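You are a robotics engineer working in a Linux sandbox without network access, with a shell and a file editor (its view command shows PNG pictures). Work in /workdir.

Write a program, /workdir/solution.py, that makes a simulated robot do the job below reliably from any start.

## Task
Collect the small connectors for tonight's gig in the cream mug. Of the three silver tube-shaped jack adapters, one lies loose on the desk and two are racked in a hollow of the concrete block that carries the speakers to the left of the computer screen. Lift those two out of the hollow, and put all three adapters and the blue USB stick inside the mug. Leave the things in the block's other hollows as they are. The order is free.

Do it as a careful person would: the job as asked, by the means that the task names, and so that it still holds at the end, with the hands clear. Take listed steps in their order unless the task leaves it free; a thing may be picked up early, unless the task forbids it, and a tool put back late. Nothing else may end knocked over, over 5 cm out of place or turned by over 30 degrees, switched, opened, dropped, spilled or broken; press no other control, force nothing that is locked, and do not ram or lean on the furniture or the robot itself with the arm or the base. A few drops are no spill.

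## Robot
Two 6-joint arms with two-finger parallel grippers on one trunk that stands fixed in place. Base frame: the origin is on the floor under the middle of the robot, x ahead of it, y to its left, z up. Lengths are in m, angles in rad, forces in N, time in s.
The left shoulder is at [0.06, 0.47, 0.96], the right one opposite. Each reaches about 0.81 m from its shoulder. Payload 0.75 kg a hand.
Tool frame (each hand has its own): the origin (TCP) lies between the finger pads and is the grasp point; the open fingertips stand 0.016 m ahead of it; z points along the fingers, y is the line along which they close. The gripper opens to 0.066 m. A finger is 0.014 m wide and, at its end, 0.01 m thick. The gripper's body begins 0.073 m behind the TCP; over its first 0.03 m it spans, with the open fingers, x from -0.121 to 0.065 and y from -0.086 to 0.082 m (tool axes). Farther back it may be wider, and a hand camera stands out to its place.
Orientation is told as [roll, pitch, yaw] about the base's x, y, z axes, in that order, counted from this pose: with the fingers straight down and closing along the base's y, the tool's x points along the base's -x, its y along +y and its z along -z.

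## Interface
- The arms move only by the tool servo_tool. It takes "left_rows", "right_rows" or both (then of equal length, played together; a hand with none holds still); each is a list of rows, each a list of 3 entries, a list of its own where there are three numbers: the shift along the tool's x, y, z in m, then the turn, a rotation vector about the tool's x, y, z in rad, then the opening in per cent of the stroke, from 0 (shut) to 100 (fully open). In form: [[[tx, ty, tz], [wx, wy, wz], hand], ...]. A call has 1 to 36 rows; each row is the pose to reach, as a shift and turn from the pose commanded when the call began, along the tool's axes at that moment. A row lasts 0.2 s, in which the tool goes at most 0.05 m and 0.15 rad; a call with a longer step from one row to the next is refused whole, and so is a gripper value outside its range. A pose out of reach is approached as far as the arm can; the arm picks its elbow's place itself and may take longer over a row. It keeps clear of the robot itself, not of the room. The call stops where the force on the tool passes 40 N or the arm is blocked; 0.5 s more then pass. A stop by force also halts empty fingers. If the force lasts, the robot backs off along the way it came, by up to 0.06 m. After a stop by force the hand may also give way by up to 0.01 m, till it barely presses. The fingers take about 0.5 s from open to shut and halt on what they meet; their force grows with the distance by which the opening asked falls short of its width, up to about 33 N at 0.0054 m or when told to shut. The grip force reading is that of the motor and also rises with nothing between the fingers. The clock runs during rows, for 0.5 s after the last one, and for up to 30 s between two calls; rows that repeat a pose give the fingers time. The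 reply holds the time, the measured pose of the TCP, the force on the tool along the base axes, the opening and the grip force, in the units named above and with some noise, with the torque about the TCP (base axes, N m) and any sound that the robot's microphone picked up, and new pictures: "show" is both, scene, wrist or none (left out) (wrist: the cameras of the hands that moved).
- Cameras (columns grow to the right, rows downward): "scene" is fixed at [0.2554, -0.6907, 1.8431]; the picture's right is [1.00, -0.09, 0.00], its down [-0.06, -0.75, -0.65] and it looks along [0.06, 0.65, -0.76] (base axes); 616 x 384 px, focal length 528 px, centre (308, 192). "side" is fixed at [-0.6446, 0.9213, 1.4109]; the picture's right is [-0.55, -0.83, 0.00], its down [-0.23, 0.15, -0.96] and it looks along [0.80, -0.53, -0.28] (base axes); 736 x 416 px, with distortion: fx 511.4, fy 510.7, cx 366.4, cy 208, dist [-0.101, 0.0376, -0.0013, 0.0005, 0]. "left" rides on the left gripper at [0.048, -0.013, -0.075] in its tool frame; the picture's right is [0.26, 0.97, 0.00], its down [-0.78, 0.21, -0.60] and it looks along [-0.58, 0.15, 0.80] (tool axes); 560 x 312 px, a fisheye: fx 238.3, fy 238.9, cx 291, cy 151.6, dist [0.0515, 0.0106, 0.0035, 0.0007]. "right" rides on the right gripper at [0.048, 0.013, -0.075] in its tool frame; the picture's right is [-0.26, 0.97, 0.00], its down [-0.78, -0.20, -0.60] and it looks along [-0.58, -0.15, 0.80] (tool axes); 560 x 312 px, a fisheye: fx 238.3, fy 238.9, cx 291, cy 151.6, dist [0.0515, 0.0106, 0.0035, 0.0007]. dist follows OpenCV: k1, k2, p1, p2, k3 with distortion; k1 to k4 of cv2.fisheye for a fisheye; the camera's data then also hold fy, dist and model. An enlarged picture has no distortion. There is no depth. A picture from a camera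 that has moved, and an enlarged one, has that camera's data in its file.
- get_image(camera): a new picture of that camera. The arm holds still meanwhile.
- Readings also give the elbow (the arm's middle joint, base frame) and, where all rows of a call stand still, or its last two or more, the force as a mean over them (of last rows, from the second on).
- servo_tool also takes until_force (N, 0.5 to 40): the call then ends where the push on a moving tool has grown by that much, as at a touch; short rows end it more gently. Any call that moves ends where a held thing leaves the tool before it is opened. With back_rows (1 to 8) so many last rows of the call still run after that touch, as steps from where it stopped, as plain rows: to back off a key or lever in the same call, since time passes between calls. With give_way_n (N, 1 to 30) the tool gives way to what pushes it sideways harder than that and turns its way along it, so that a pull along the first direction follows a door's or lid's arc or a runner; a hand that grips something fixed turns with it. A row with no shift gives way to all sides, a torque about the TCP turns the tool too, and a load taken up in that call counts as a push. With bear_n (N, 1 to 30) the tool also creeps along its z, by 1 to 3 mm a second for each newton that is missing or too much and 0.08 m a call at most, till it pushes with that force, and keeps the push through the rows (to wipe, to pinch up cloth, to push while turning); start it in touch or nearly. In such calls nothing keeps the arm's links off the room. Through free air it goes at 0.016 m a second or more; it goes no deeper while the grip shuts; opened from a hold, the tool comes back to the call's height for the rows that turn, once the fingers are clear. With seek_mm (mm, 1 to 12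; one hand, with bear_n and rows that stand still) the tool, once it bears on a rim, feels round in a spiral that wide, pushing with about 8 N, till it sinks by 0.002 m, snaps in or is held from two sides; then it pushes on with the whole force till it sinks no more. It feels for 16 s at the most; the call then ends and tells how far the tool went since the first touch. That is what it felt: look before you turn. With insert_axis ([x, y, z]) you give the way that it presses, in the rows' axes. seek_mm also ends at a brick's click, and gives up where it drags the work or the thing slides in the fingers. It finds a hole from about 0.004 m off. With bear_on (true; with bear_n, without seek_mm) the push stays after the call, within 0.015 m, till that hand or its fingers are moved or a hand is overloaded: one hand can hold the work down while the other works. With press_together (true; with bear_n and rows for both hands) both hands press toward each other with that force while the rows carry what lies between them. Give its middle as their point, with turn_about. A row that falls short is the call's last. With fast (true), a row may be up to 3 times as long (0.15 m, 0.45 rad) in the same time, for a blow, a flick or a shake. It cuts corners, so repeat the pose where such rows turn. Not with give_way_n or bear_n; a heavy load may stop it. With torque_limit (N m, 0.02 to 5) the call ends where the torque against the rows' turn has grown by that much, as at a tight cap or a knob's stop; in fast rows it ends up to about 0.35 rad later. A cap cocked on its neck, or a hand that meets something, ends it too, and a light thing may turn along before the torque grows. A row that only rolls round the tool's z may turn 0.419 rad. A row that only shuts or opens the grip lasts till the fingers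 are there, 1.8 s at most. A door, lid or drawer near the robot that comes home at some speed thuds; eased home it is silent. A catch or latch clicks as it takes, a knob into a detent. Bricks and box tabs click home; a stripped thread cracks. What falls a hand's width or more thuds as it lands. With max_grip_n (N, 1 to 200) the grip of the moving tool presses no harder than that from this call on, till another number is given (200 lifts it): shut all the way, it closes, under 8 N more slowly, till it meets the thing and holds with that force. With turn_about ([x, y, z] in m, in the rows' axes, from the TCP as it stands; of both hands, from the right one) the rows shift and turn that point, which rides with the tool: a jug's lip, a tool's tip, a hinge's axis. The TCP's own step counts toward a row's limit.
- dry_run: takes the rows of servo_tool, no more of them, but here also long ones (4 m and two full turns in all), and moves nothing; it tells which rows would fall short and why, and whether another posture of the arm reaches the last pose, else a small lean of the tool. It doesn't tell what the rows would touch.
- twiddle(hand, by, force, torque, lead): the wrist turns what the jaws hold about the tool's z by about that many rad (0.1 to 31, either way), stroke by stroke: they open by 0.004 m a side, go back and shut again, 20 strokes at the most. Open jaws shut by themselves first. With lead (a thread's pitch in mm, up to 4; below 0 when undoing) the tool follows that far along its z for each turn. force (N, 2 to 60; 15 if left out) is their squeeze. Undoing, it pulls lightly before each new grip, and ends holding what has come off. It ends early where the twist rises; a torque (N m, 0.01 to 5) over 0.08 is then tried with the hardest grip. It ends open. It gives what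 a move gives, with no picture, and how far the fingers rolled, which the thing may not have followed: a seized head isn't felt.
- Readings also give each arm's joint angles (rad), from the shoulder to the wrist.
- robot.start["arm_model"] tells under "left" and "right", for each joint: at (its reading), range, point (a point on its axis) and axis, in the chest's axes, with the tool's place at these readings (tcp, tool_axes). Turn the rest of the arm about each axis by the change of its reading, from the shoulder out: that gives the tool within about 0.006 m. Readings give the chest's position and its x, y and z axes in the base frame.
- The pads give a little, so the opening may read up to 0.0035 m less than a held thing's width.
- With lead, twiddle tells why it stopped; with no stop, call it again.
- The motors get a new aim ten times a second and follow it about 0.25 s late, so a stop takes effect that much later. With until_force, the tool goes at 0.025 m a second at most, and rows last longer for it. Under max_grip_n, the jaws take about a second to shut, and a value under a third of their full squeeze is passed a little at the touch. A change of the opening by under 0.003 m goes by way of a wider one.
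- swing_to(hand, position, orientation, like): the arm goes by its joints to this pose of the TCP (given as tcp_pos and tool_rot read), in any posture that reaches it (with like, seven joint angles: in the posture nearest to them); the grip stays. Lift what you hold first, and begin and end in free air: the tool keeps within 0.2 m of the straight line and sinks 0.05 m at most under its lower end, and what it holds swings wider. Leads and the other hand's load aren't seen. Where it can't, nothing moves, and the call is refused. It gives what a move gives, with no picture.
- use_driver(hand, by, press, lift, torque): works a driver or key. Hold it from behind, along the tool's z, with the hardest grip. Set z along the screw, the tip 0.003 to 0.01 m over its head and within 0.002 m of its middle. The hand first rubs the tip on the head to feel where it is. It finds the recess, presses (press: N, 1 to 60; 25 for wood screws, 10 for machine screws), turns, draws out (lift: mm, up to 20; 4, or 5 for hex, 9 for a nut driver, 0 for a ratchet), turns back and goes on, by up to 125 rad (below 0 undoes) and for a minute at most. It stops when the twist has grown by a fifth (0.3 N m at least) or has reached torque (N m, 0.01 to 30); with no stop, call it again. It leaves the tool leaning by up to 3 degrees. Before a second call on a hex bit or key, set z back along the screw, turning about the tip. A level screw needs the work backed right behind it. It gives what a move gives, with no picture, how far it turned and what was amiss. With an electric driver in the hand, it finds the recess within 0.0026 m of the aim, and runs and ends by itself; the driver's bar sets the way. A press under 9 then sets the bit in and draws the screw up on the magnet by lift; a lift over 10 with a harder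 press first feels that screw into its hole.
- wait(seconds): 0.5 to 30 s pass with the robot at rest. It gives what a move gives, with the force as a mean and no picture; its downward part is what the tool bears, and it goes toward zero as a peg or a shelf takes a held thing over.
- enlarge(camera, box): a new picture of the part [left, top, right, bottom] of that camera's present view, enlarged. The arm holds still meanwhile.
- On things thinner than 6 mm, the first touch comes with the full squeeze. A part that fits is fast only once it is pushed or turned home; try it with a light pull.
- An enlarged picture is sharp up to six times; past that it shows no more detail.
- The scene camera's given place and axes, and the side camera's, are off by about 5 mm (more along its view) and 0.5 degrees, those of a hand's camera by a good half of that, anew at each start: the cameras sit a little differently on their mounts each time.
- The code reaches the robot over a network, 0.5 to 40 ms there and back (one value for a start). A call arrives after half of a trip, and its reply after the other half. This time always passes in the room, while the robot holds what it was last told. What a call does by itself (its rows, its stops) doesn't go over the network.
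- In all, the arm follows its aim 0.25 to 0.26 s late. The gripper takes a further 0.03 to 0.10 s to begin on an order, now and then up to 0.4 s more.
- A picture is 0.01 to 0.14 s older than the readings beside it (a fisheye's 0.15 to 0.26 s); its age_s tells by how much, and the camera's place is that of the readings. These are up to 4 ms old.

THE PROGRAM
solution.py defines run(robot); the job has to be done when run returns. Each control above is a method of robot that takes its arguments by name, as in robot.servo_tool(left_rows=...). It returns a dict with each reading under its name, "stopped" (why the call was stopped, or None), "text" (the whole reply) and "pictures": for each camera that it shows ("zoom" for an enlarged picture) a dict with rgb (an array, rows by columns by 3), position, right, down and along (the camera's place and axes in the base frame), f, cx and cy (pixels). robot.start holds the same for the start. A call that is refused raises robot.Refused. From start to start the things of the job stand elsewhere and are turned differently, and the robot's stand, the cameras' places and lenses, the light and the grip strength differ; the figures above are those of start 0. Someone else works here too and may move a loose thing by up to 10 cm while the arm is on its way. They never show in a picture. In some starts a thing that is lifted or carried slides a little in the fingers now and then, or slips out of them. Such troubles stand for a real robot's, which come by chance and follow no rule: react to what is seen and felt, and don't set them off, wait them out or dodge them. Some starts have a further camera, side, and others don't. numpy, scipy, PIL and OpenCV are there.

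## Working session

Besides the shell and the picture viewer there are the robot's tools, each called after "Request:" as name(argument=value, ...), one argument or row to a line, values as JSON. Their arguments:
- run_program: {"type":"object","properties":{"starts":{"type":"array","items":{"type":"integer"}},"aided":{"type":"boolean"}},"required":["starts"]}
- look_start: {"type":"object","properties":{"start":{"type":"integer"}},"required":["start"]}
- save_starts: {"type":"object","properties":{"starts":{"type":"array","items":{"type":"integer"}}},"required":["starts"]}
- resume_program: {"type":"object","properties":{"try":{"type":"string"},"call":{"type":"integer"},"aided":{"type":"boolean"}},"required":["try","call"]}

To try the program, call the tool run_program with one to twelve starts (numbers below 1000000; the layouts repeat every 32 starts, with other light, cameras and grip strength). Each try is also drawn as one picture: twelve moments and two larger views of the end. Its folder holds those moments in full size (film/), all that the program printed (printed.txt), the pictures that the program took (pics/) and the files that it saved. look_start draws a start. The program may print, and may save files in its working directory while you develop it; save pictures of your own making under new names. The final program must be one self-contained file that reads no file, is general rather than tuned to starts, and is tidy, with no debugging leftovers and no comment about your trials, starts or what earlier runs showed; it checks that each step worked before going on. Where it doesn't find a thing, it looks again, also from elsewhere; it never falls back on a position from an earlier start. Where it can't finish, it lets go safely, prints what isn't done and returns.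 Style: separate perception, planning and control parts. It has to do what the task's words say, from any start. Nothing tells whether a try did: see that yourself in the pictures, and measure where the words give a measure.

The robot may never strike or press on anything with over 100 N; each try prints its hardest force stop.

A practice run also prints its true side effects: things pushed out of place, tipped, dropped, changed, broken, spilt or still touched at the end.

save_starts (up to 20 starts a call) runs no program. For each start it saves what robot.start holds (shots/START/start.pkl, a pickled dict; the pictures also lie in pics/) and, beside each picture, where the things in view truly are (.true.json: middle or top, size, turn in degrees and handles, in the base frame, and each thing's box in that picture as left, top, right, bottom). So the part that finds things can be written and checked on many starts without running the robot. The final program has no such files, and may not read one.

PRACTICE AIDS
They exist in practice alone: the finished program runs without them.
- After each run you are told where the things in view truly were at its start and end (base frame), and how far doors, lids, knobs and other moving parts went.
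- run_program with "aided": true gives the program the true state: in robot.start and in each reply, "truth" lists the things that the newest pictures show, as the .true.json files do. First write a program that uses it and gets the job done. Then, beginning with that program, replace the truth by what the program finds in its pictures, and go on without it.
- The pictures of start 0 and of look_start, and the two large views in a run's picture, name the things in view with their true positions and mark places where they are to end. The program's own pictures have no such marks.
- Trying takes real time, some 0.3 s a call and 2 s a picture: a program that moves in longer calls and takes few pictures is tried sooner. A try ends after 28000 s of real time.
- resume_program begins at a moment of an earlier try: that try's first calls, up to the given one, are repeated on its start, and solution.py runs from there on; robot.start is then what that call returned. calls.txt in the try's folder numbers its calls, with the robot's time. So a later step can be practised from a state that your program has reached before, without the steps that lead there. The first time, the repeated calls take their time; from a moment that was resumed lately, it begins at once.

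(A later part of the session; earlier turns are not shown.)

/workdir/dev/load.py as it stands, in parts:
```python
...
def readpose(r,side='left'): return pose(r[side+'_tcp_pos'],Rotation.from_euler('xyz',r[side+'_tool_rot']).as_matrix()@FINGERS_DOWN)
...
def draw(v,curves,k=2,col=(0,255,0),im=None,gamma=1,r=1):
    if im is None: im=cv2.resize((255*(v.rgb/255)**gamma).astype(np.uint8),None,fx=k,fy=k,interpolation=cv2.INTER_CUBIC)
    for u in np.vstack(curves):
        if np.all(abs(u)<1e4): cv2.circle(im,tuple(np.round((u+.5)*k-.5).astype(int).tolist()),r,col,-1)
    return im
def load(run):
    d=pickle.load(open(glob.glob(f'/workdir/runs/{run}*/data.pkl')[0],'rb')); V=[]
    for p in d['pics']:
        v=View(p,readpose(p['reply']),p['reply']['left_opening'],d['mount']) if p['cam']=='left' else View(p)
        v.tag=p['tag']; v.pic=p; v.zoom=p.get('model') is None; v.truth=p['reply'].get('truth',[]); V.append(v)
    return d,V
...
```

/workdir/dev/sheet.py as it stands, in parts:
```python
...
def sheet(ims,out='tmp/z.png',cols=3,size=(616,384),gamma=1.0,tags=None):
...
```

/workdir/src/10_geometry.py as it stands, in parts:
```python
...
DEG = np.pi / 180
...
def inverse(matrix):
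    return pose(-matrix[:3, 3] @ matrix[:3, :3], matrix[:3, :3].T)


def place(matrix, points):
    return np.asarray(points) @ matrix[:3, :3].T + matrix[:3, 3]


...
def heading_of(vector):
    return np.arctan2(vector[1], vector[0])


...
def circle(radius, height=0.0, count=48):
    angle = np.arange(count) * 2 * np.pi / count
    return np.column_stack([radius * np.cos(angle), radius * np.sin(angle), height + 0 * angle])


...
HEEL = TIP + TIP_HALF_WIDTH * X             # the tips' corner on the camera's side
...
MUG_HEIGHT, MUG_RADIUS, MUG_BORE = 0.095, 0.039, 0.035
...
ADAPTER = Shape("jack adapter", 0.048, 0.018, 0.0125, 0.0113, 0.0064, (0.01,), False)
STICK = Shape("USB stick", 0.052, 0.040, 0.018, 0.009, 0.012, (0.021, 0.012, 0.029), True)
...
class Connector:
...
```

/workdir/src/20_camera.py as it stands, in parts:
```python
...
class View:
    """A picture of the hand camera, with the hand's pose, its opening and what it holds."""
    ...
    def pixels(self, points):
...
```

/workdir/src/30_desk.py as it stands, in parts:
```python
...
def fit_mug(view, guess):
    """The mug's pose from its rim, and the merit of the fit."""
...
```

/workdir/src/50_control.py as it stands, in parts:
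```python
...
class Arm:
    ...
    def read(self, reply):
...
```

```bash
cd /workdir; cut -c1-210 runs/020_start64/trace.txt | head -120
```

```text
3 calibrate
10   find_mount p2 (array([-0.7,  1.1,  0.7,  0.2,  0.1, -0.2]), np.float64(0.87)) 1.5s
10 locate_block
13   find_block p3 (array([ 585.2,  253.1, 1003.7,    1.8,   -1.9,   27.7]), np.float64(0.99)) 5.2s
13 locate_mug
17   find_mug p4 (array([373.7, -42. , 796.5]), 0.75) 0.5s
19   find_mug p5 (array([376.2, -41.8, 802.8]), 0.67) 0.2s
19   with_handle p5 -81 0.0s
19 fetch_racked
19 look_into_hollow
31   find_barrel_faces p12 0.70[ 3.7 19.6  6.5] 0.69[  6.6 -19.6   6.5] 0.27[124.6  -1.8   5.6] j[ 592  283 1000] y-58 t90 m[379 -68 847] y-79 t0 j[ 614  250 1000] y-60 t90 j[424 130 806] y-90 t90 u[496  70 804
31   plan_barrel_grasp p12 h-8 d21 l0 heel [ 15.6 -19.6   3. ] op 21 gap 1.5 0.5s
31   plan_barrel_grasp p12 h6 d24 l0 heel [12.7 19.6  3. ] op 21 gap 1.6 0.6s
31 take_barrel
41   steer p14 heel [-11.7  19.3   2.9] miss [ 0.3 -0.3 -0.1] F [-2.  2. -2.]
42 STOP stopped in row 6 (left hand): the force on the tool passed its limit at 40 N (the readings are from after the stop); the commanded pose is now the measured one 
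43 EXC in steer Setback('stopped in row 6 (left hand): the force on the tool passed its limit at 40 N (the readings are from after the stop); the commanded pose is now the measured one')
46 fetch_racked
46 look_into_hollow
58   find_barrel_faces p21 0.68[ 3.1 19.4  6.5] 0.68[  6.8 -19.6   6.5] 0.24[ 62.2 -13.8   5.6] j[ 592  283 1000] y-58 t90 m[379 -68 847] y-79 t0 j[ 614  250 1000] y-60 t90 j[424 130 806] y-90 t90 u[496  70 804
58   plan_barrel_grasp p21 h-8 d24 l0 heel [ 15.8 -19.6   3. ] op 21 gap 1.6 0.4s
58   plan_barrel_grasp p21 h4 d24 l0 heel [12.1 19.4  3. ] op 21 gap 1.7 0.5s
58 take_barrel
72   steer p24 heel [-11.8  19.5   3.7] miss [0.2 0.  0.7] F [-2.  1. -3.]
73 STOP stopped in row 6 (left hand): the force on the tool passed its limit at 40 N (the readings are from after the stop); the commanded pose is now the measured one 
74 EXC in steer Setback('stopped in row 6 (left hand): the force on the tool passed its limit at 40 N (the readings are from after the stop); the commanded pose is now the measured one')
77 fetch_racked
77 look_into_hollow
89   find_barrel_faces p31 0.69[ 3.6 19.5  6.5] 0.68[  6.9 -19.7   6.4] 0.25[118.3  -1.5   5.5] j[ 592  283 1000] y-58 t90 m[379 -68 847] y-79 t0 j[ 614  250 1000] y-60 t90 j[424 130 806] y-90 t90 u[496  70 804
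89   plan_barrel_grasp p31 h-8 d24 l0 heel [ 15.9 -19.7   3. ] op 21 gap 1.6 0.5s
89   plan_barrel_grasp p31 h4 d24 l0 heel [12.6 19.5  3. ] op 21 gap 1.5 0.5s
89 take_barrel
94   steer p33 heel [-11.9  19.9   3.3] miss [0.1 0.4 0.3] F [-2.  3. -3.]
97   steer p34 heel [12.8 19.1  3.4] miss [ 0.2 -0.4  0.4] F [ 2. -2. -1.]
98   grip p34 op 11.7 held [  11.2    0.     6.7    0.  -114.6    0. ] j[ 593  283 1000] y-58 t90 m[379 -68 847] y-79 t0 j[ 614  250 1000] y-60 t90 j[424 130 806] y-90 t90 u[496  70 804] y-90 t90
98 deliver
100 STOP stopped in row 2 (left hand): the held thing left the tool; the commanded pose is now the measured one 
101 EXC in deliver Setback('stopped in row 2 (left hand): the held thing left the tool; the commanded pose is now the measured one')
105 deliver
105 fetch_racked
105 look_into_hollow
117   find_barrel_faces p41 0.70[  6.3 -19.6   6.5] 0.62[-2.5 10.   6.5] 0.27[18.8 13.1  6.3] j[ 591  274 1000] y-54 t90 m[379 -68 847] y-79 t0 j[ 614  250 1000] y-60 t90 j[424 130 806] y-90 t90 u[496  70 804] 
117   plan_barrel_grasp p41 h-6 d24 l0 heel [ 15.3 -19.6   3. ] op 21 gap 1.6 0.6s
117   plan_barrel_grasp p41 h0 d21 l0 heel [ 6.5 10.   1.5] op 21 gap 1.5 0.8s
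117 take_barrel
127   steer p43 heel [-14.8  10.1   2.8] miss [-0.3  0.2  1.3] F [-1.  2. -3.]
133   steer p45 heel [ 6.2 10.4  2.3] miss [-0.3  0.5  0.8] F [-4.  6. -3.]
134   grip p45 op 11.6 held [   9.6    0.     7.     0.1 -110.9    0.2] j[ 593  272 1000] y-63 t91 m[379 -68 847] y-79 t0 j[ 614  250 1000] y-60 t90 j[424 130 806] y-90 t90 u[496  70 804] y-90 t90
134 deliver
138   plan_release p45 h92 d110 l0 mid [  0.4 -13.   59. ] 0.7s
140   find_mug p46 (array([377.7, -45.5, 799.7]), 0.61) 0.3s
143 EXC in sight_rim Setback("the mug's rim was not recognised")
145 deliver
146   plan_release p47 h92 d110 l0 mid [  0.4 -13.   59. ] 0.6s
148   find_mug p48 (array([377.6, -45.4, 800.4]), 0.66) 0.2s
151   sight_rim p49 mug [377.  -46.8 803. ] held mid [  2.1 -12.1 127.3] j[378 -60 933] y-59 t178 m[379 -68 847] y-79 t0 j[ 614  250 1000] y-60 t90 j[424 130 806] y-90 t90 u[496  70 804] y-90 t90
155   sight_rim p50 mug [376.3 -49.1 801.6] held mid [ -0.2 -11.2  61.2] j[376 -61 865] y-59 t178 m[379 -68 847] y-79 t0 j[ 614  250 1000] y-60 t90 j[424 130 806] y-90 t90 u[496  70 804] y-90 t90
158 fetch_racked
158 look_into_hollow
170   find_barrel_faces p57 0.66[  6.8 -19.6   6.3] 0.26[125.9  -1.5   4.9] 0.25[135.6 -16.2   6.4] j[372 -40 813] y-59 t90 m[379 -68 847] y-79 t0 j[ 614  250 1000] y-60 t90 j[424 130 806] y-90 t90 u[496  70 80
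170   plan_barrel_grasp p57 h-8 d21 l0 heel [ 15.8 -19.6   3. ] op 21 gap 1.5 0.6s
170 take_barrel
174   steer p58 heel [-11.8 -19.2   3.6] miss [0.2 0.4 0.6] F [-5.  6. -5.]
180   steer p60 heel [ 15.9 -19.5   3.1] miss [0.1 0.1 0.1] F [-4.  2. -2.]
181   grip p60 op 10.4 held [  12.7   -0.     7.1   -0.1 -110.6   -0.1] j[372 -40 813] y-59 t90 m[379 -68 847] y-79 t0 j[ 615  247 1000] y-68 t90 j[424 130 806] y-90 t90 u[496  70 804] y-90 t90
181 deliver
185   plan_release p60 h-29 d70 l0 mid [ 8.9 -4.9 56.5] 0.5s
187   find_mug p61 (array([376.1, -42.6, 804.2]), 0.55) 0.3s
190   sight_rim p62 mug [375.9 -43.8 802.9] held mid [  8.4  -2.9 129.3] j[372 -40 813] y-59 t90 m[379 -68 847] y-79 t0 j[383 -50 934] y-136 t139 j[424 130 806] y-90 t90 u[496  70 804] y-90 t90
193   sight_rim p63 mug [375.6 -46.6 801.3] held mid [10.5 -2.3 57.2] j[372 -40 813] y-59 t90 m[379 -68 847] y-79 t0 j[385 -51 860] y-136 t139 j[424 130 806] y-90 t90 u[496  70 804] y-90 t90
197 fetch_racked
197 look_into_hollow
210   find_barrel_faces p70 0.22[136.3 -18.3   5.5] 0.21[130.2 -26.    6.5] 0.19[135.4  -2.5   6.3] j[372 -40 813] y-59 t90 m[379 -68 847] y-79 t0 j[390 -58 813] y-19 t90 j[424 130 806] y-90 t90 u[496  70 804] 
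210 fetch_loose jack adapter
210 search jack adapter
214   find_mug p71 (array([372.3, -47.3, 790.3]), 0.79) 0.3s
214   find_connectors p71 0.62[427.3 138.5 812. ] h-10 3.3s
215   find_connectors p72 0.58[426.3 136.5 812. ] h0 1.4s
215   plan_desk_grasp p72 h180 d110 l0 tip [11.4 -0.  -3.9] op 30 gap 68 0.0s
217   find_connectors p73 0.73[429.8 133.  812. ] h0 1.0s
217   find_mug p73 (array([374.2, -42.6, 797.6]), 0.65) 0.3s
221   find_connectors p74 0.76[425.2 130.5 812. ] h-4 0.8s
224   find_connectors p75 0.65[422.8 128.8 812. ] h0 0.8s
237   touch_down p75 802.7 F [  6. -10.  12.]
238   find_connectors p76 0.63[425.6 127.7 808.4] h0 0.8s
240   grip p76 op 12.0 held [  -7.4    0.     7.  -176.7   -0.1  -33.1] j[372 -40 813] y-59 t90 m[379 -68 847] y-79 t0 j[390 -58 813] y-19 t90 j[425 129 806] y-88 t91 u[496  70 804] y-90 t90
240 deliver
242   plan_release p76 h-73 d70 l0 mid [ 1.  -3.2 60.7] 0.4s
244   find_mug p77 (array([378.2, -42.8, 800.6]), 0.57) 0.3s
246   sight_rim p78 mug [377.4 -43.6 800.7] held mid [  0.2  -3.2 124.8] j[372 -40 813] y-59 t90 m[379 -68 847] y-79 t0 j[390 -58 813] y-19 t90 j[376 -49 924] y18 t133 u[496  70 804] y-90 t90
249 EXC in sight_rim Setback("the mug's rim was not recognised")
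251 deliver
252   plan_release p79 h-73 d70 l0 mid [ 1.  -3.2 60.7] 0.4s
254   find_mug p80 (array([378.1, -41.6, 802.1]), 0.54) 0.3s
256   sight_rim p81 mug [378.1 -43.6 800.6] held mid [  0.7  -2.  125.8] j[372 -40 813] y-59 t90 m[379 -68 847] y-79 t0 j[390 -58 813] y-19 t90 j[377 -47 925] y18 t133 u[496  70 804] y-90 t90
262 EXC in sight_rim Setback("the mug's rim was not recognised")
265 deliver
266   plan_release p82 h-73 d70 l0 mid [ 1.  -3.2 60.7] 0.5s
268   find_mug p83 (array([378.3, -43.7, 799.7]), 0.63) 0.2s
272   sight_rim p84 mug [377.9 -43.2 800.5] held mid [  1.1  -3.8 123.7] j[372 -40 813] y-59 t90 m[379 -68 847] y-79 t0 j[390 -58 813] y-19 t90 j[377 -49 922] y17 t133 u[496  70 804] y-90 t90
279 EXC in sight_rim Setback("the mug's rim was not recognised")
281 deliver
282   plan_release p85 h-73 d70 l0 mid [ 1.  -3.2 60.7] 0.6s
285   find_mug p86 (array([377.9, -42.8, 800.7]), 0.58) 0.2s
288   sight_rim p87 mug [377.6 -43.5 800.6] held mid [  1.3  -2.8 123.2] j[372 -40 813] y-59 t90 m[379 -68 847] y-79 t0 j[390 -58 813] y-19 t90 j[378 -48 922] y-4 t133 u[496  70 804] y-90 t90
292 EXC in sight_rim Setback("the mug's rim was not recognised")
294 deliver
295   plan_release p88 h-73 d70 l0 mid [ 1.  -3.2 60.7] 0.5s
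297   find_mug p89 (array([377.9, -43.3, 800.2]), 0.63) 0.3s
302   sight_rim p90 mug [377.  -42.9 798.1] held mid [  1.4  -1.3 123. ] j[372 -40 813] y-59 t90 m[379 -68 847] y-79 t0 j[390 -58 813] y-19 t90 j[377 -46 919] y-4 t132 u[496  70 804] y-90 t90
308 EXC in sight_rim Setback("the mug's rim was not recognised")
310 put_down
333 EXC in touch_down Setback('the fingers did not meet the desk')
335 put_down
358 EXC in touch_down Setback('the fingers did not meet the desk')
360 put_down
381 EXC in touch_down Setback('the fingers did not meet the desk')
383 put_down
404 EXC in touch_down Setback('the fingers did not meet the desk')
406 put_down
```

View /workdir/runs/020_start64/film.png

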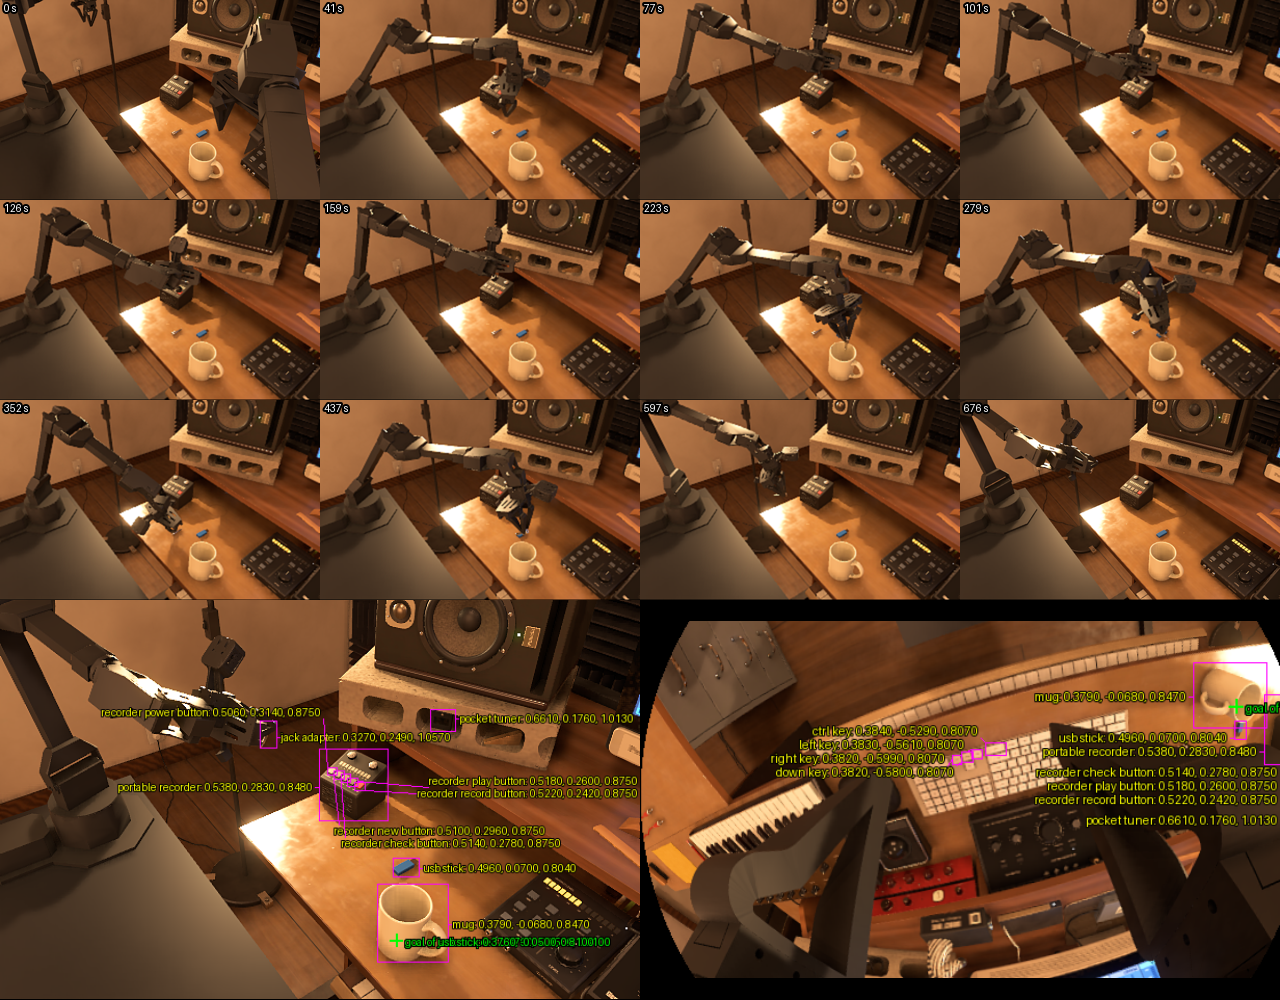

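```bash
cd /workdir; cat > dev/tr.py <<'E'
exec(open('/workdir/dev/load.py').read())
class Run:
    def __init__(s,run):
        s.dir=glob.glob(f'/workdir/runs/{run}*')[0]; d=pickle.load(open(s.dir+'/data.pkl','rb')); s.pics=d['pics']; s.log=d['log']
    def __getitem__(s,i):
        p=s.pics[i]; h=p['held'] and Connector(STICK if p['held'][0] else ADAPTER,p['held'][1])
        v=View(dict(p,rgb=cv2.imdecode(p['rgb'],1)),p['hand'],p['opening'],p['mount'],h); v.p=p; v.block=p['block']; v.mug=p['mug']; return v
    def calls(s,a,b,frame=np.eye(4),point=HEEL,near=None):
        for i in range(a,b+1):
            n,r=s.log[i-1]
            if 'left_tcp_pos' not in r: continue
            T=inverse(frame)@readpose(r)
            print(i,n[:5],'t%.1f'%r['time'],(place(T,point)*1e3).round(1),'dip %.1f'%(np.arcsin(-T[2,2])/DEG),'F',np.round(r['left_force']),'op %.1f g %.0f'%(r['left_opening']*1e3,r['left_gripper_force']))
def hd(T):
    z=T[:3,2]; y=T[:3,1]; h=heading_of(np.cross(y,Z)); f=np.array([np.cos(h),np.sin(h),0])
    return 'h%.0f d%.0f l%.0f'%(h/DEG,np.arctan2(-z[2],z@f)/DEG,np.arcsin(y[2])/DEG)
E
cat > tmp/a.py <<'E'
exec(open('/workdir/dev/tr.py').read())
R=Run('020'); 
R.calls(38,45,R.pics[15]['block']); R.calls(70,75,R.pics[25]['block']); R.calls(92,103,R.pics[35]['block'])
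R.calls(311,316); R.calls(329,334)
ims=[];tags=[]
for i in (34,47,49,50,63,79):
    v=R[i]; m,me=fit_mug(v,v.mug); ims.append(draw(v,[v.pixels(place(m,circle(r,MUG_HEIGHT))) for r in (MUG_RADIUS,MUG_BORE)],k=1,r=0)); tags.append('%d %.2f'%(i,me))
sheet(ims,cols=2,size=(700,390),tags=tags)
E
python3 tmp/a.py
```

```text
38 servo t74.2 [-11.3  18.7   4. ] dip 24.2 F [ 1. -1. -1.] op 21.0 g 0
39 servo t75.7 [-11.4  18.8   3.8] dip 24.4 F [-2.  1. -2.] op 21.0 g 0
40 servo t77.2 [-11.7  19.3   2.9] dip 24.5 F [-2.  2. -2.] op 21.0 g 0
42 servo t78.9 [-3.3 17.7  3.1] dip 25.2 F [ 3. -3.  0.] op 23.7 g 0
43 swing t79.6 [-3.5 17.8  2.9] dip 25.3 F [-4.  5. -4.] op 23.7 g 0
44 servo t81.2 [-8.8 17.4  6.9] dip 25.1 F [ 4. -3.  1.] op 21.0 g 0
45 servo t83.5 [-49.8  18.    8. ] dip 25.4 F [ 2. -1. -1.] op 21.0 g 0
70 servo t116.1 [-12.3  17.9   5.7] dip 24.1 F [ 2. -3. -1.] op 21.1 g 0
71 servo t117.6 [-11.8  19.5   3.7] dip 24.1 F [-2.  1. -3.] op 21.1 g 0
73 servo t119.4 [-4.3 15.7  4. ] dip 25.2 F [ 6. -4.  2.] op 24.3 g 0
74 swing t120.1 [-4.2 15.9  4. ] dip 25.1 F [ 2. -0. -0.] op 24.4 g 0
75 servo t121.7 [-9.2 14.7  6.6] dip 24.8 F [ 7. -6. -0.] op 21.2 g 0
93 servo t145.4 [-11.8  19.6   4. ] dip 24.2 F [-2.  3. -3.] op 21.1 g 0
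95 servo t147.5 [11.4 18.9  3.5] dip 24.7 F [-4.  4. -4.] op 21.1 g 0
96 servo t149.0 [12.8 19.1  3.4] dip 24.6 F [ 2. -2. -1.] op 21.1 g 0
98 servo t150.5 [12.9 19.   3.5] dip 24.6 F [-0. -2.  0.] op 11.7 g 27
99 servo t152.0 [ 7.3 19.4 12.1] dip 24.0 F [-2.  4. -0.] op 0.0 g 21
100 servo t152.8 [ 7.2 19.5 11.9] dip 24.1 F [-1.  3.  0.] op 0.0 g 21
101 swing t153.5 [ 7.2 19.5 11.9] dip 24.1 F [-1.  0. -2.] op 0.0 g 20
102 servo t154.6 [ 7.3 19.4 12. ] dip 24.1 F [-1. -0. -2.] op 0.0 g 21
103 servo t156.2 [ 2.4 18.  13.1] dip 24.0 F [ 6. -5. -1.] op 0.0 g 21
311 servo t479.1 [342.3 216.  953.1] dip 64.7 F [ 6. -6.  2.] op 10.5 g 27
312 servo t481.7 [371.9 189.5 853.5] dip 65.3 F [1. 0. 1.] op 10.5 g 27
313 servo t483.2 [373.4 187.4 849.2] dip 65.4 F [-2.  2. -2.] op 10.5 g 26
314 servo t484.8 [373.4 187.4 849.7] dip 65.5 F [-4.  4. -5.] op 10.5 g 27
315 servo t486.3 [373.9 187.  845.2] dip 65.6 F [-5.  4.  4.] op 10.5 g 27
316 servo t487.6 [374.  186.8 841.9] dip 65.9 F [-8.  6.  3.] op 10.5 g 27
329 servo t507.4 [391.  171.6 809. ] dip 64.5 F [-6.  3.  8.] op 10.6 g 27
330 servo t509.2 [392.2 170.6 805.4] dip 64.7 F [-2.  5.  7.] op 10.6 g 28
331 servo t510.9 [392.3 169.7 801.5] dip 65.1 F [-2.  2.  8.] op 10.6 g 27
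332 servo t512.4 [393.3 169.2 798. ] dip 65.1 F [-7.  4.  8.] op 10.5 g 27
333 servo t514.0 [394.6 168.2 796.7] dip 65.0 F [-4.  5. 11.] op 10.5 g 27
334 servo t515.1 [394.7 168.  796.7] dip 64.9 F [-4.  4. 10.] op 10.5 g 27
```

View /workdir/tmp/z.png

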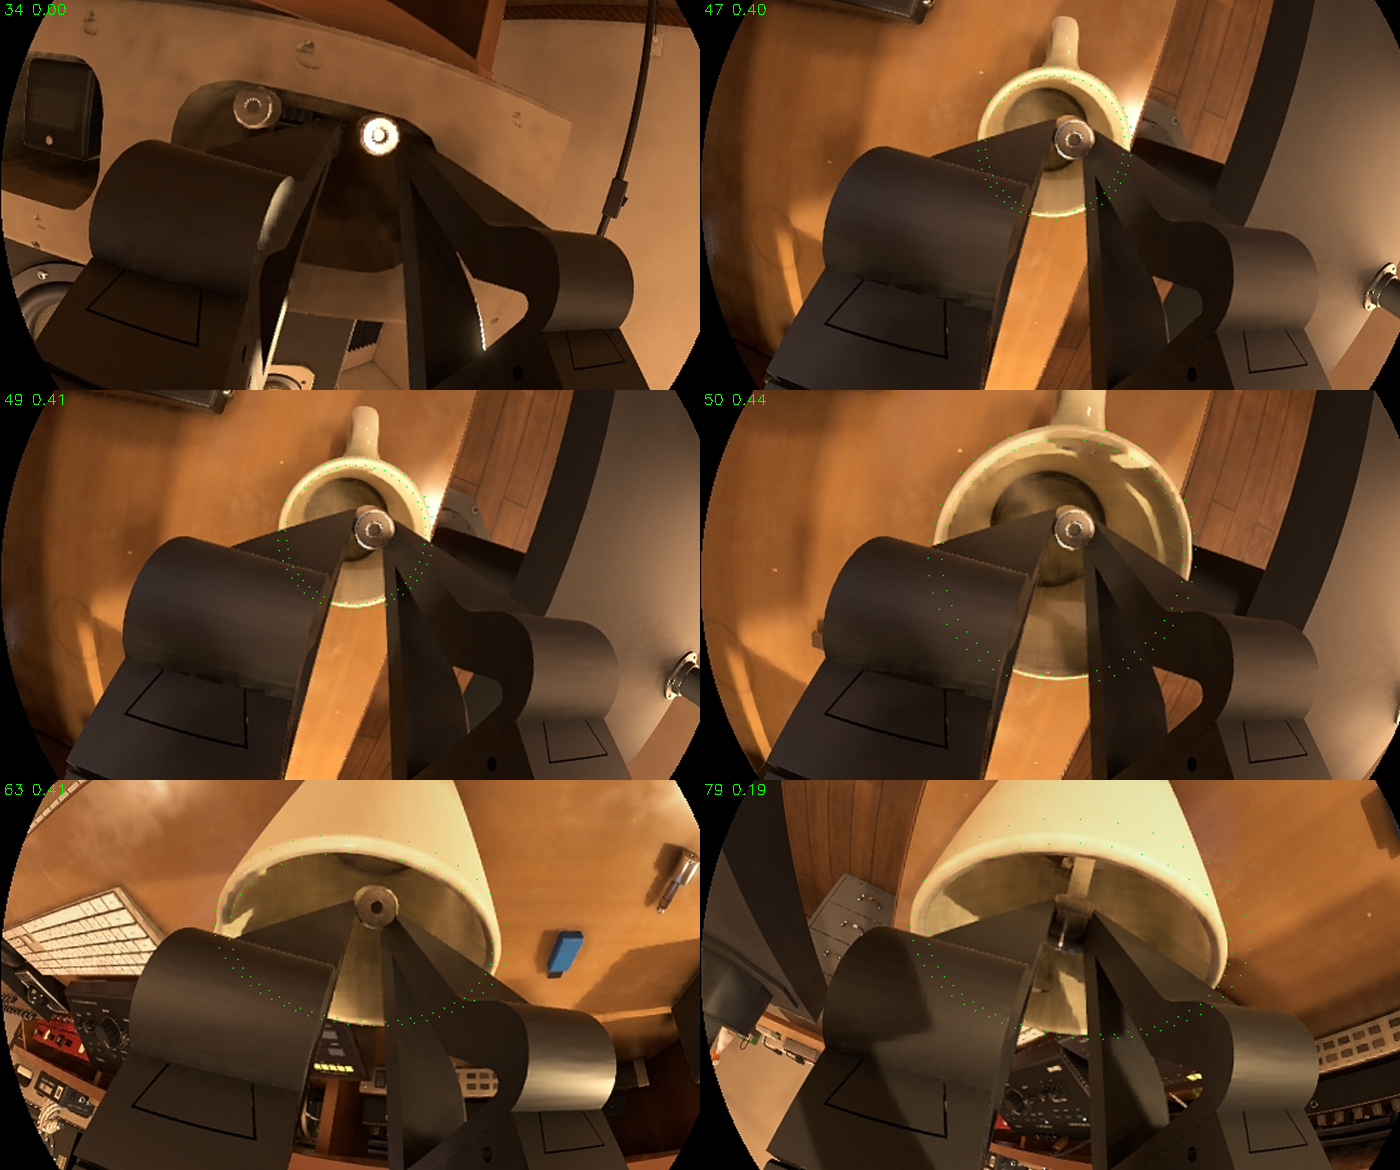

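```bash
cd /workdir; wc -l src/*.py dev/trace.py dev/tr.py
```

```text
  298 src/10_geometry.py
  170 src/20_camera.py
   92 src/25_block.py
  140 src/30_desk.py
  317 src/40_planning.py
  193 src/50_control.py
  390 src/60_job.py
   70 dev/trace.py
   16 dev/tr.py
 1686 total
```

```bash
cd /workdir; cat src/40_planning.py
```

```text
# =============================================================================
# Planning
# =============================================================================

class Setback(Exception):
    """A step did not work, but may when it is tried again."""


class Room:
    """The workplace as last seen: the block with the furniture round it, the desk and the mug."""

    def __init__(self, block):
        self.block, self.mug = block, None

    @property
    def frame(self):
        return level_pose(self.block[:3, 3], heading_of(self.block[:3, 0]) - BLOCK_SKEW)

    @property
    def desk(self):
        return self.block[2, 3] + DESK_LEVEL

    def spot(self, ahead, left):
        return place(self.frame, (ahead, left, DESK_LEVEL))

    def from_furniture(self, points, pieces=FURNITURE):
        local = place(inverse(self.frame), points)
        return np.min([box_distance(local @ turn(skew * Z), *corners) for skew, *corners in pieces], axis=0)

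    def from_mug(self, points):
        if self.mug is None:
            return np.ones(points.shape[:-1])
        local = place(inverse(self.mug), points)
        body = corner_distance(np.linalg.norm(local[..., :2], axis=-1) - MUG_RADIUS, local[..., 2] - MUG_HEIGHT)
        return np.minimum(body, box_distance(local, *HANDLE_BOX))

    def near_clearance(self, points):
        """The gap to the mug, or to the furniture, whose place is known less well."""
        return min(self.from_mug(points).min(), self.from_furniture(points).min() - 0.012)

    def travel_clearance(self, points):
        """The gap to the furniture and to a mug that may stand anywhere on the desk."""
        return min(points[:, 2].min() - self.desk - MUG_HEIGHT, self.from_furniture(points).min())

    def in_sight(self, camera, points):
        lines = np.linspace(points, camera, 30)
        return min(self.from_mug(lines).min(), self.from_furniture(lines).min()) > 0

    def on_desk(self, points):
        local = place(inverse(self.frame), points)
        return (local[:, 0] > DESK_CORNER[0]).all() and (local[:, 1] < DESK_CORNER[1]).all()


# --- reach and routes --------------------------------------------------------

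EASY_LOW = np.array([-2.8, -1.6, 0.62, -2.9, 0.2, -2.9])      # joint angles that leave room for corrections
EASY_HIGH = np.array([2.8, 1.15, 2.9, 2.9, 2.05, 2.9])
LINK = 0.04 * np.vstack([np.eye(3), -np.eye(3)])
DETOURS = ((0, 0), (0.1, 0), (0.2, 0), (0.2, 0.2), (0.35, 0.1), (0.35, 0.35), (0.5, 0.3))   # shoulder up, elbow in


def within_reach(tool):
    joints = joint_angles(tool)
    return joints is not None and (joints > EASY_LOW).all() and (joints < EASY_HIGH).all()


def arm_cloud(joints, hand):
    """Points of the forearm and of a hand, given in its tool frame."""
    elbow, wrist, tool = arm_points(joints)
    return np.vstack([place(tool, hand), (np.linspace(wrist, elbow, 6)[:, None] + LINK).reshape(-1, 3)])


def cloud_at(tool, hand):
    return arm_cloud(joint_angles(tool), hand)


def backed(tool, distance):
    return tool @ pose(-distance * Z)


def lowest(tool, points):
    return place(tool, points)[:, 2].min()


def backed_up_to(tool, hand, level):
    """The pose drawn back along the fingers until all of the hand is above a level."""
    return backed(tool, max(level - lowest(tool, hand), 0) / -tool[2, 2])


def joint_line(start, end):
    """Joint angles from start to end, close enough for one row each."""
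    count = int(np.abs(end - start) @ [0.5, 0.4, 0.35, 0.2, 0.2, 0.15] / 0.05) + 3
    return np.linspace(start, end, count + 1)


def plan_route(room, start, goal, hand):
    """Joint angles from start to goal, with as small a detour as keeps the arm clear."""
    line = joint_line(start, goal)
    arch = np.sin(np.linspace(0, np.pi, len(line)))
    routes = []
    for up, inward in DETOURS:
        route = line + np.outer(arch, [0, -up, inward, 0, 0, 0])
        gaps = np.array([room.travel_clearance(arm_cloud(joints, hand)) for joints in route])
        spare = (gaps - np.linspace(*np.minimum(gaps[[0, -1]], 0.035), len(line))).min()
        if spare > -0.004:
            return route
        routes.append((spare, route))
    spare, route = max(routes, key=lambda pair: pair[0])
    if spare < -0.02:
        raise Setback("there is no free route")
    return route


def plan_view(room, spot, side=0.0):
    """A hand pose from which the camera looks steeply down on a spot; side turns it round the spot."""
    hand, towards = hand_points(STROKE), heading_of(spot - SHOULDER["left"]) + side
    options = lattice(span(-75, 75, 15) * DEG, span(30, 100, 10) * DEG, (0.24, 0.3))
    for swing, dip, distance in sorted(options, key=lambda o: 0.5 * abs(o[0]) + abs(o[1] - 90 * DEG) + o[2]):
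        axes = pointing(towards + swing, dip)
        tool = pose(spot - distance * axes @ FREE_SIGHT, axes) @ pose(-CAMERA)
        if (within_reach(tool) and room.travel_clearance(cloud_at(tool, hand)) > 0.03
                and room.from_furniture(np.linspace(place(tool, CAMERA), spot, 20)[:-3]).min() > 0):
            return tool
    return None


# --- on the desk -------------------------------------------------------------

TRAVEL_HEIGHT = MUG_HEIGHT + 0.03


@dataclasses.dataclass
class Grasp:
    """The hand's pose in the frame of a connector or of the block, its opening and the room it has."""
    tool: np.ndarray
    opening: float
    gap: float


def stand_off(tool, hand):
    """Where the approach to a grasp on the desk begins."""
    return backed_up_to(tool, hand, lowest(tool, hand) + TRAVEL_HEIGHT)


def approach_gap(room, tool, hand, least=-np.inf):
    """The narrowest gap on the approach to a grasp; the check ends at the first one under least."""
    gap = np.inf
    for step in straight_line(tool, stand_off(tool, hand), 0.025, first=True):
        gap = min(gap, room.near_clearance(cloud_at(step, hand)) if within_reach(step) else -1)
        if gap <= least:
            break
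    return gap


def plan_desk_grasp(room, connector):
    """A grasp that is approached along the fingers, as square and as well seen as the room allows.

    A skewed grasp turns the connector as the fingers close; in a leaning one a finger stands higher.
    """
    shape = connector.shape
    desk = connector.pose[2, 3] - shape.height / 2
    options = lattice((0, np.pi), span(-45, 45, 15) * DEG, span(40, 130, 5) * DEG, span(-18, 18, 6) * DEG,
                      shape.grips, (0.018, 0.01))
    back, skew, dip, lean, grip, play = options.T
    axes = turn(np.outer(skew, Z)) @ turn(np.outer(lean, X)) @ turn(np.outer(back, Z)) @ turn(np.outer(np.pi / 2 + dip, Y))
    openings = np.round(shape.width / np.cos(skew) + 0.012 * np.abs(np.tan(skew)) + play, 3)
    costs = (0.5 * np.arccos(-(axes @ unit(TIP - CAMERA))[:, 2]) + 0.3 * np.arccos(-axes[:, 2, 2])
             + 1.5 * np.abs(skew) + 3 * skew ** 2 + (shape.width * lean / 0.003) ** 2
             + 30 * np.abs(grip - shape.grips[0]) + 40 * (play.max() - play))
    best, best_cost = None, np.inf
    for option in np.argsort(costs):
        if costs[option] >= best_cost:
            break
        hand = hand_points(openings[option])
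        tool = connector.pose @ pose(grip[option] * X, axes[option]) @ pose(-TIP)
        tool = backed(tool, (desk - lowest(tool, fingers(openings[option]))) / -tool[2, 2])
        if lowest(tool, HAND_BODY) < desk + 0.008:
            continue
        least = max(0.016 - 0.007 * np.sqrt(best_cost - costs[option]), 0)
        gap = approach_gap(room, tool, hand, least)
        if gap > least:
            best = Grasp(inverse(connector.pose) @ tool, openings[option], gap)
            best_cost = costs[option] + (max(0.016 - gap, 0) / 0.007) ** 2
    if best is None:
        raise Setback(f"the hand has no room at the {shape.name}")
    return best


def as_held(connector, hand):
    """A lying connector in the tool frame, once the fingers have centred and squared it."""
    along = unit(np.cross(hand[:3, 1], Z))
    along *= np.sign(along @ connector.pose[:3, 0])
    grip = place(hand, TIP)
    start = grip - along * ((grip - connector.at(0)) @ connector.pose[:3, 0])
    lying = level_pose(np.r_[start[:2], connector.pose[2, 3]], heading_of(along))
    return Connector(connector.shape, lying).seen_from(hand)


# --- in the mug --------------------------------------------------------------

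RELEASE_PLAY = 0.005
MUG_ROOM = MUG_BORE - 0.006     # the radius within which hand and connector may go down
MUG_KEEP_FREE = 0.035           # the height that the connectors in the mug may take up


def plan_release(room, hand, held, start):
    """The hand's pose, as a shift from the mug's foot, that takes the held connector deepest in."""
    centres = lattice(*[span(-0.03, 0.03, 0.002)] * 2)
    towards, options = heading_of(room.mug[:3, 3] - SHOULDER["left"]), []
    for dip in span(40, 130, 10) * DEG:
        axes = pointing(0, dip)
        points, load = hand @ axes.T, held.points() @ axes.T
        outside = np.linalg.norm(points[:, :2] - centres[:, None], axis=-1) > MUG_ROOM
        rims = np.minimum(np.where(outside, points[:, 2], 1).min(1) - 0.004, load[:, 2].min() + MUG_HEIGHT - MUG_KEEP_FREE)
        best = np.argmax(rims - 0.05 * np.linalg.norm(centres - load[:, :2].mean(0), axis=1))
        depth = rims[best] - load[:, 2].mean()
        if depth > 0.004:
            entry = pose(-np.r_[centres[best], rims[best] - MUG_HEIGHT], axes)
            options += [(depth, level_pose((0, 0, 0), towards + swing) @ entry) for swing in span(-180, 165, 15) * DEG]
    best, best_cost = None, np.inf
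    for depth, entry in options:
        way = release_way(room.mug, entry, hand)
        if all(map(within_reach, way)):
            gap = min(room.from_furniture(cloud_at(step, hand)).min() for step in way)
            cost = -40 * depth + 0.2 * np.abs(joint_angles(way[0]) - start).sum() + 100 * max(0.03 - gap, 0)
            if gap > 0.012 and cost < best_cost:
                best, best_cost = entry, cost
    if best is None:
        raise Setback("the hand cannot get into the mug")
    return best


def release_way(mug, entry, hand):
    """The poses on the way into the mug: in view of it, just over its rim, and inside."""
    inside, rim = shifted(entry, mug[:3, 3]), mug[2, 3] + MUG_HEIGHT
    over = shifted(inside, (rim + 0.012 - lowest(inside, hand)) * Z)
    return backed_up_to(over, hand, rim + 0.05), over, inside


# --- in the hollow (poses in the block's frame) ------------------------------

def block_clearance(points):
    """The distance of points in the block's frame from the block, near its hollows."""
    inside, before = in_hollow(points), -points[..., 0]
    both = np.hypot(np.maximum(inside, 0), np.maximum(before, 0))
    return np.where(both > 0, both, np.maximum(inside, before))


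def hand_at(spot, dip, yaw=0.0, point=HEEL):
    """The pose that brings a point of the hand, its heel unless told otherwise, to a spot."""
    return pose(spot, pointing(yaw, dip)) @ pose(-point)


def best_slant(room, spots, spot_costs, point, opening, dips, best_dip):
    """Choose a spot for a point of the hand, and a dip and yaw that leave the fingers room.

    Gives the pose, the fingers' gap to the block, and the cost.
    """
    hand, best = np.vstack([fingers(opening), HAND_BODY[::3]]) - point, (None, -1, np.inf)
    for dip, yaw in lattice(dips, span(-14, 14, 2) * DEG):
        if within_reach(room.block @ hand_at(spots[0], dip, yaw, point)):
            gaps = block_clearance(spots[:, None] + hand @ pointing(yaw, dip).T).min(1)
            costs = spot_costs + 1000 * np.maximum(0.0015 - gaps, 0) + 1.5 * abs(yaw) + abs(dip - best_dip)
            if costs.min() < best[2]:
                best = hand_at(spots[costs.argmin()], dip, yaw, point), gaps[costs.argmin()], costs.min()
    return best


def plan_barrel_grasp(room, face, least_bite):
    """The grasp for the barrel with this face, or None if the fingers cannot get so far."""
    shifts = lattice(span(0.009, least_bite, -0.003), (0, -0.0015, 0.0015), (0.0015, 0.003, 0.0045))
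    costs = np.abs(shifts - shifts[0]) @ [150, 200, 200]
    spots = np.r_[face[:2], resting_height(face[1], 0) - AXIS_HEIGHT] + shifts
    options = []
    for opening, extra in ((0.021, 0), (0.018, 0.3), (0.016, 0.9)):
        tool, gap, cost = best_slant(room, spots, costs + extra, HEEL, opening, span(0, 28, 3.5) * DEG, 22 * DEG)
        if gap > -0.0005:
            options.append((cost, Grasp(tool, opening, gap)))
    return min(options, key=lambda pair: pair[0], default=(0, None))[1]


HOOK_OVERHANG = 0.006       # how far the adapter that is to be the hook is laid over the edge
HOOK_BITE = 0.0085
HOOK_OVER, HOOK_DOWN = 0.0115, 0.005    # the height of the hook's tip above the other adapter's axis


def is_hook(held):
    return held.pose[0, 0] > 0.1


def plan_hook_grasp(room, face):
    """The grasp from below that makes the adapter at the edge point downwards from the fingers."""
    opening = 0.02
    for dip in span(-19, -11, 2) * DEG:
        tool = hand_at((min(face[0] + HOOK_BITE, 0.003), face[1], 0.0012), dip)
        if within_reach(room.block @ tool):
            cloud = cloud_at(room.block @ tool, hand_points(opening))
            gap = min(room.from_mug(cloud).min(), room.from_furniture(cloud, FURNITURE[1:]).min())
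            if gap > 0.004:
                return Grasp(tool, opening, gap)
    raise Setback("the hand has no room below the hollow")


def plan_hook_stroke(room, held, opening, face, aside, lower):
    """The poses over a deep barrel, down behind its shoulder, and drawn to the front."""
    tip = held.at(ADAPTER.length - 0.002)
    behind = span(0.012, 0, -0.002)
    spots = np.r_[face[:2], resting_height(face[1], 0)] + [ADAPTER.body_length, aside, 0] + np.outer(behind, X)
    costs, dips = 250 * (behind[0] - behind), span(-10, 6, 1) * DEG
    over, gap, _ = best_slant(room, spots + HOOK_OVER * Z, costs, tip, opening, dips, 0)
    if gap < -0.0015:
        raise Setback("an adapter lies too deep in the hollow")
    spot = place(over, tip) + (HOOK_DOWN - HOOK_OVER - lower) * Z
    down, _, _ = best_slant(room, spot[None], 0, tip, opening, dips, 0)
    return over, down, shifted(down, (0.042 - spot[0], 0, -0.001))
```

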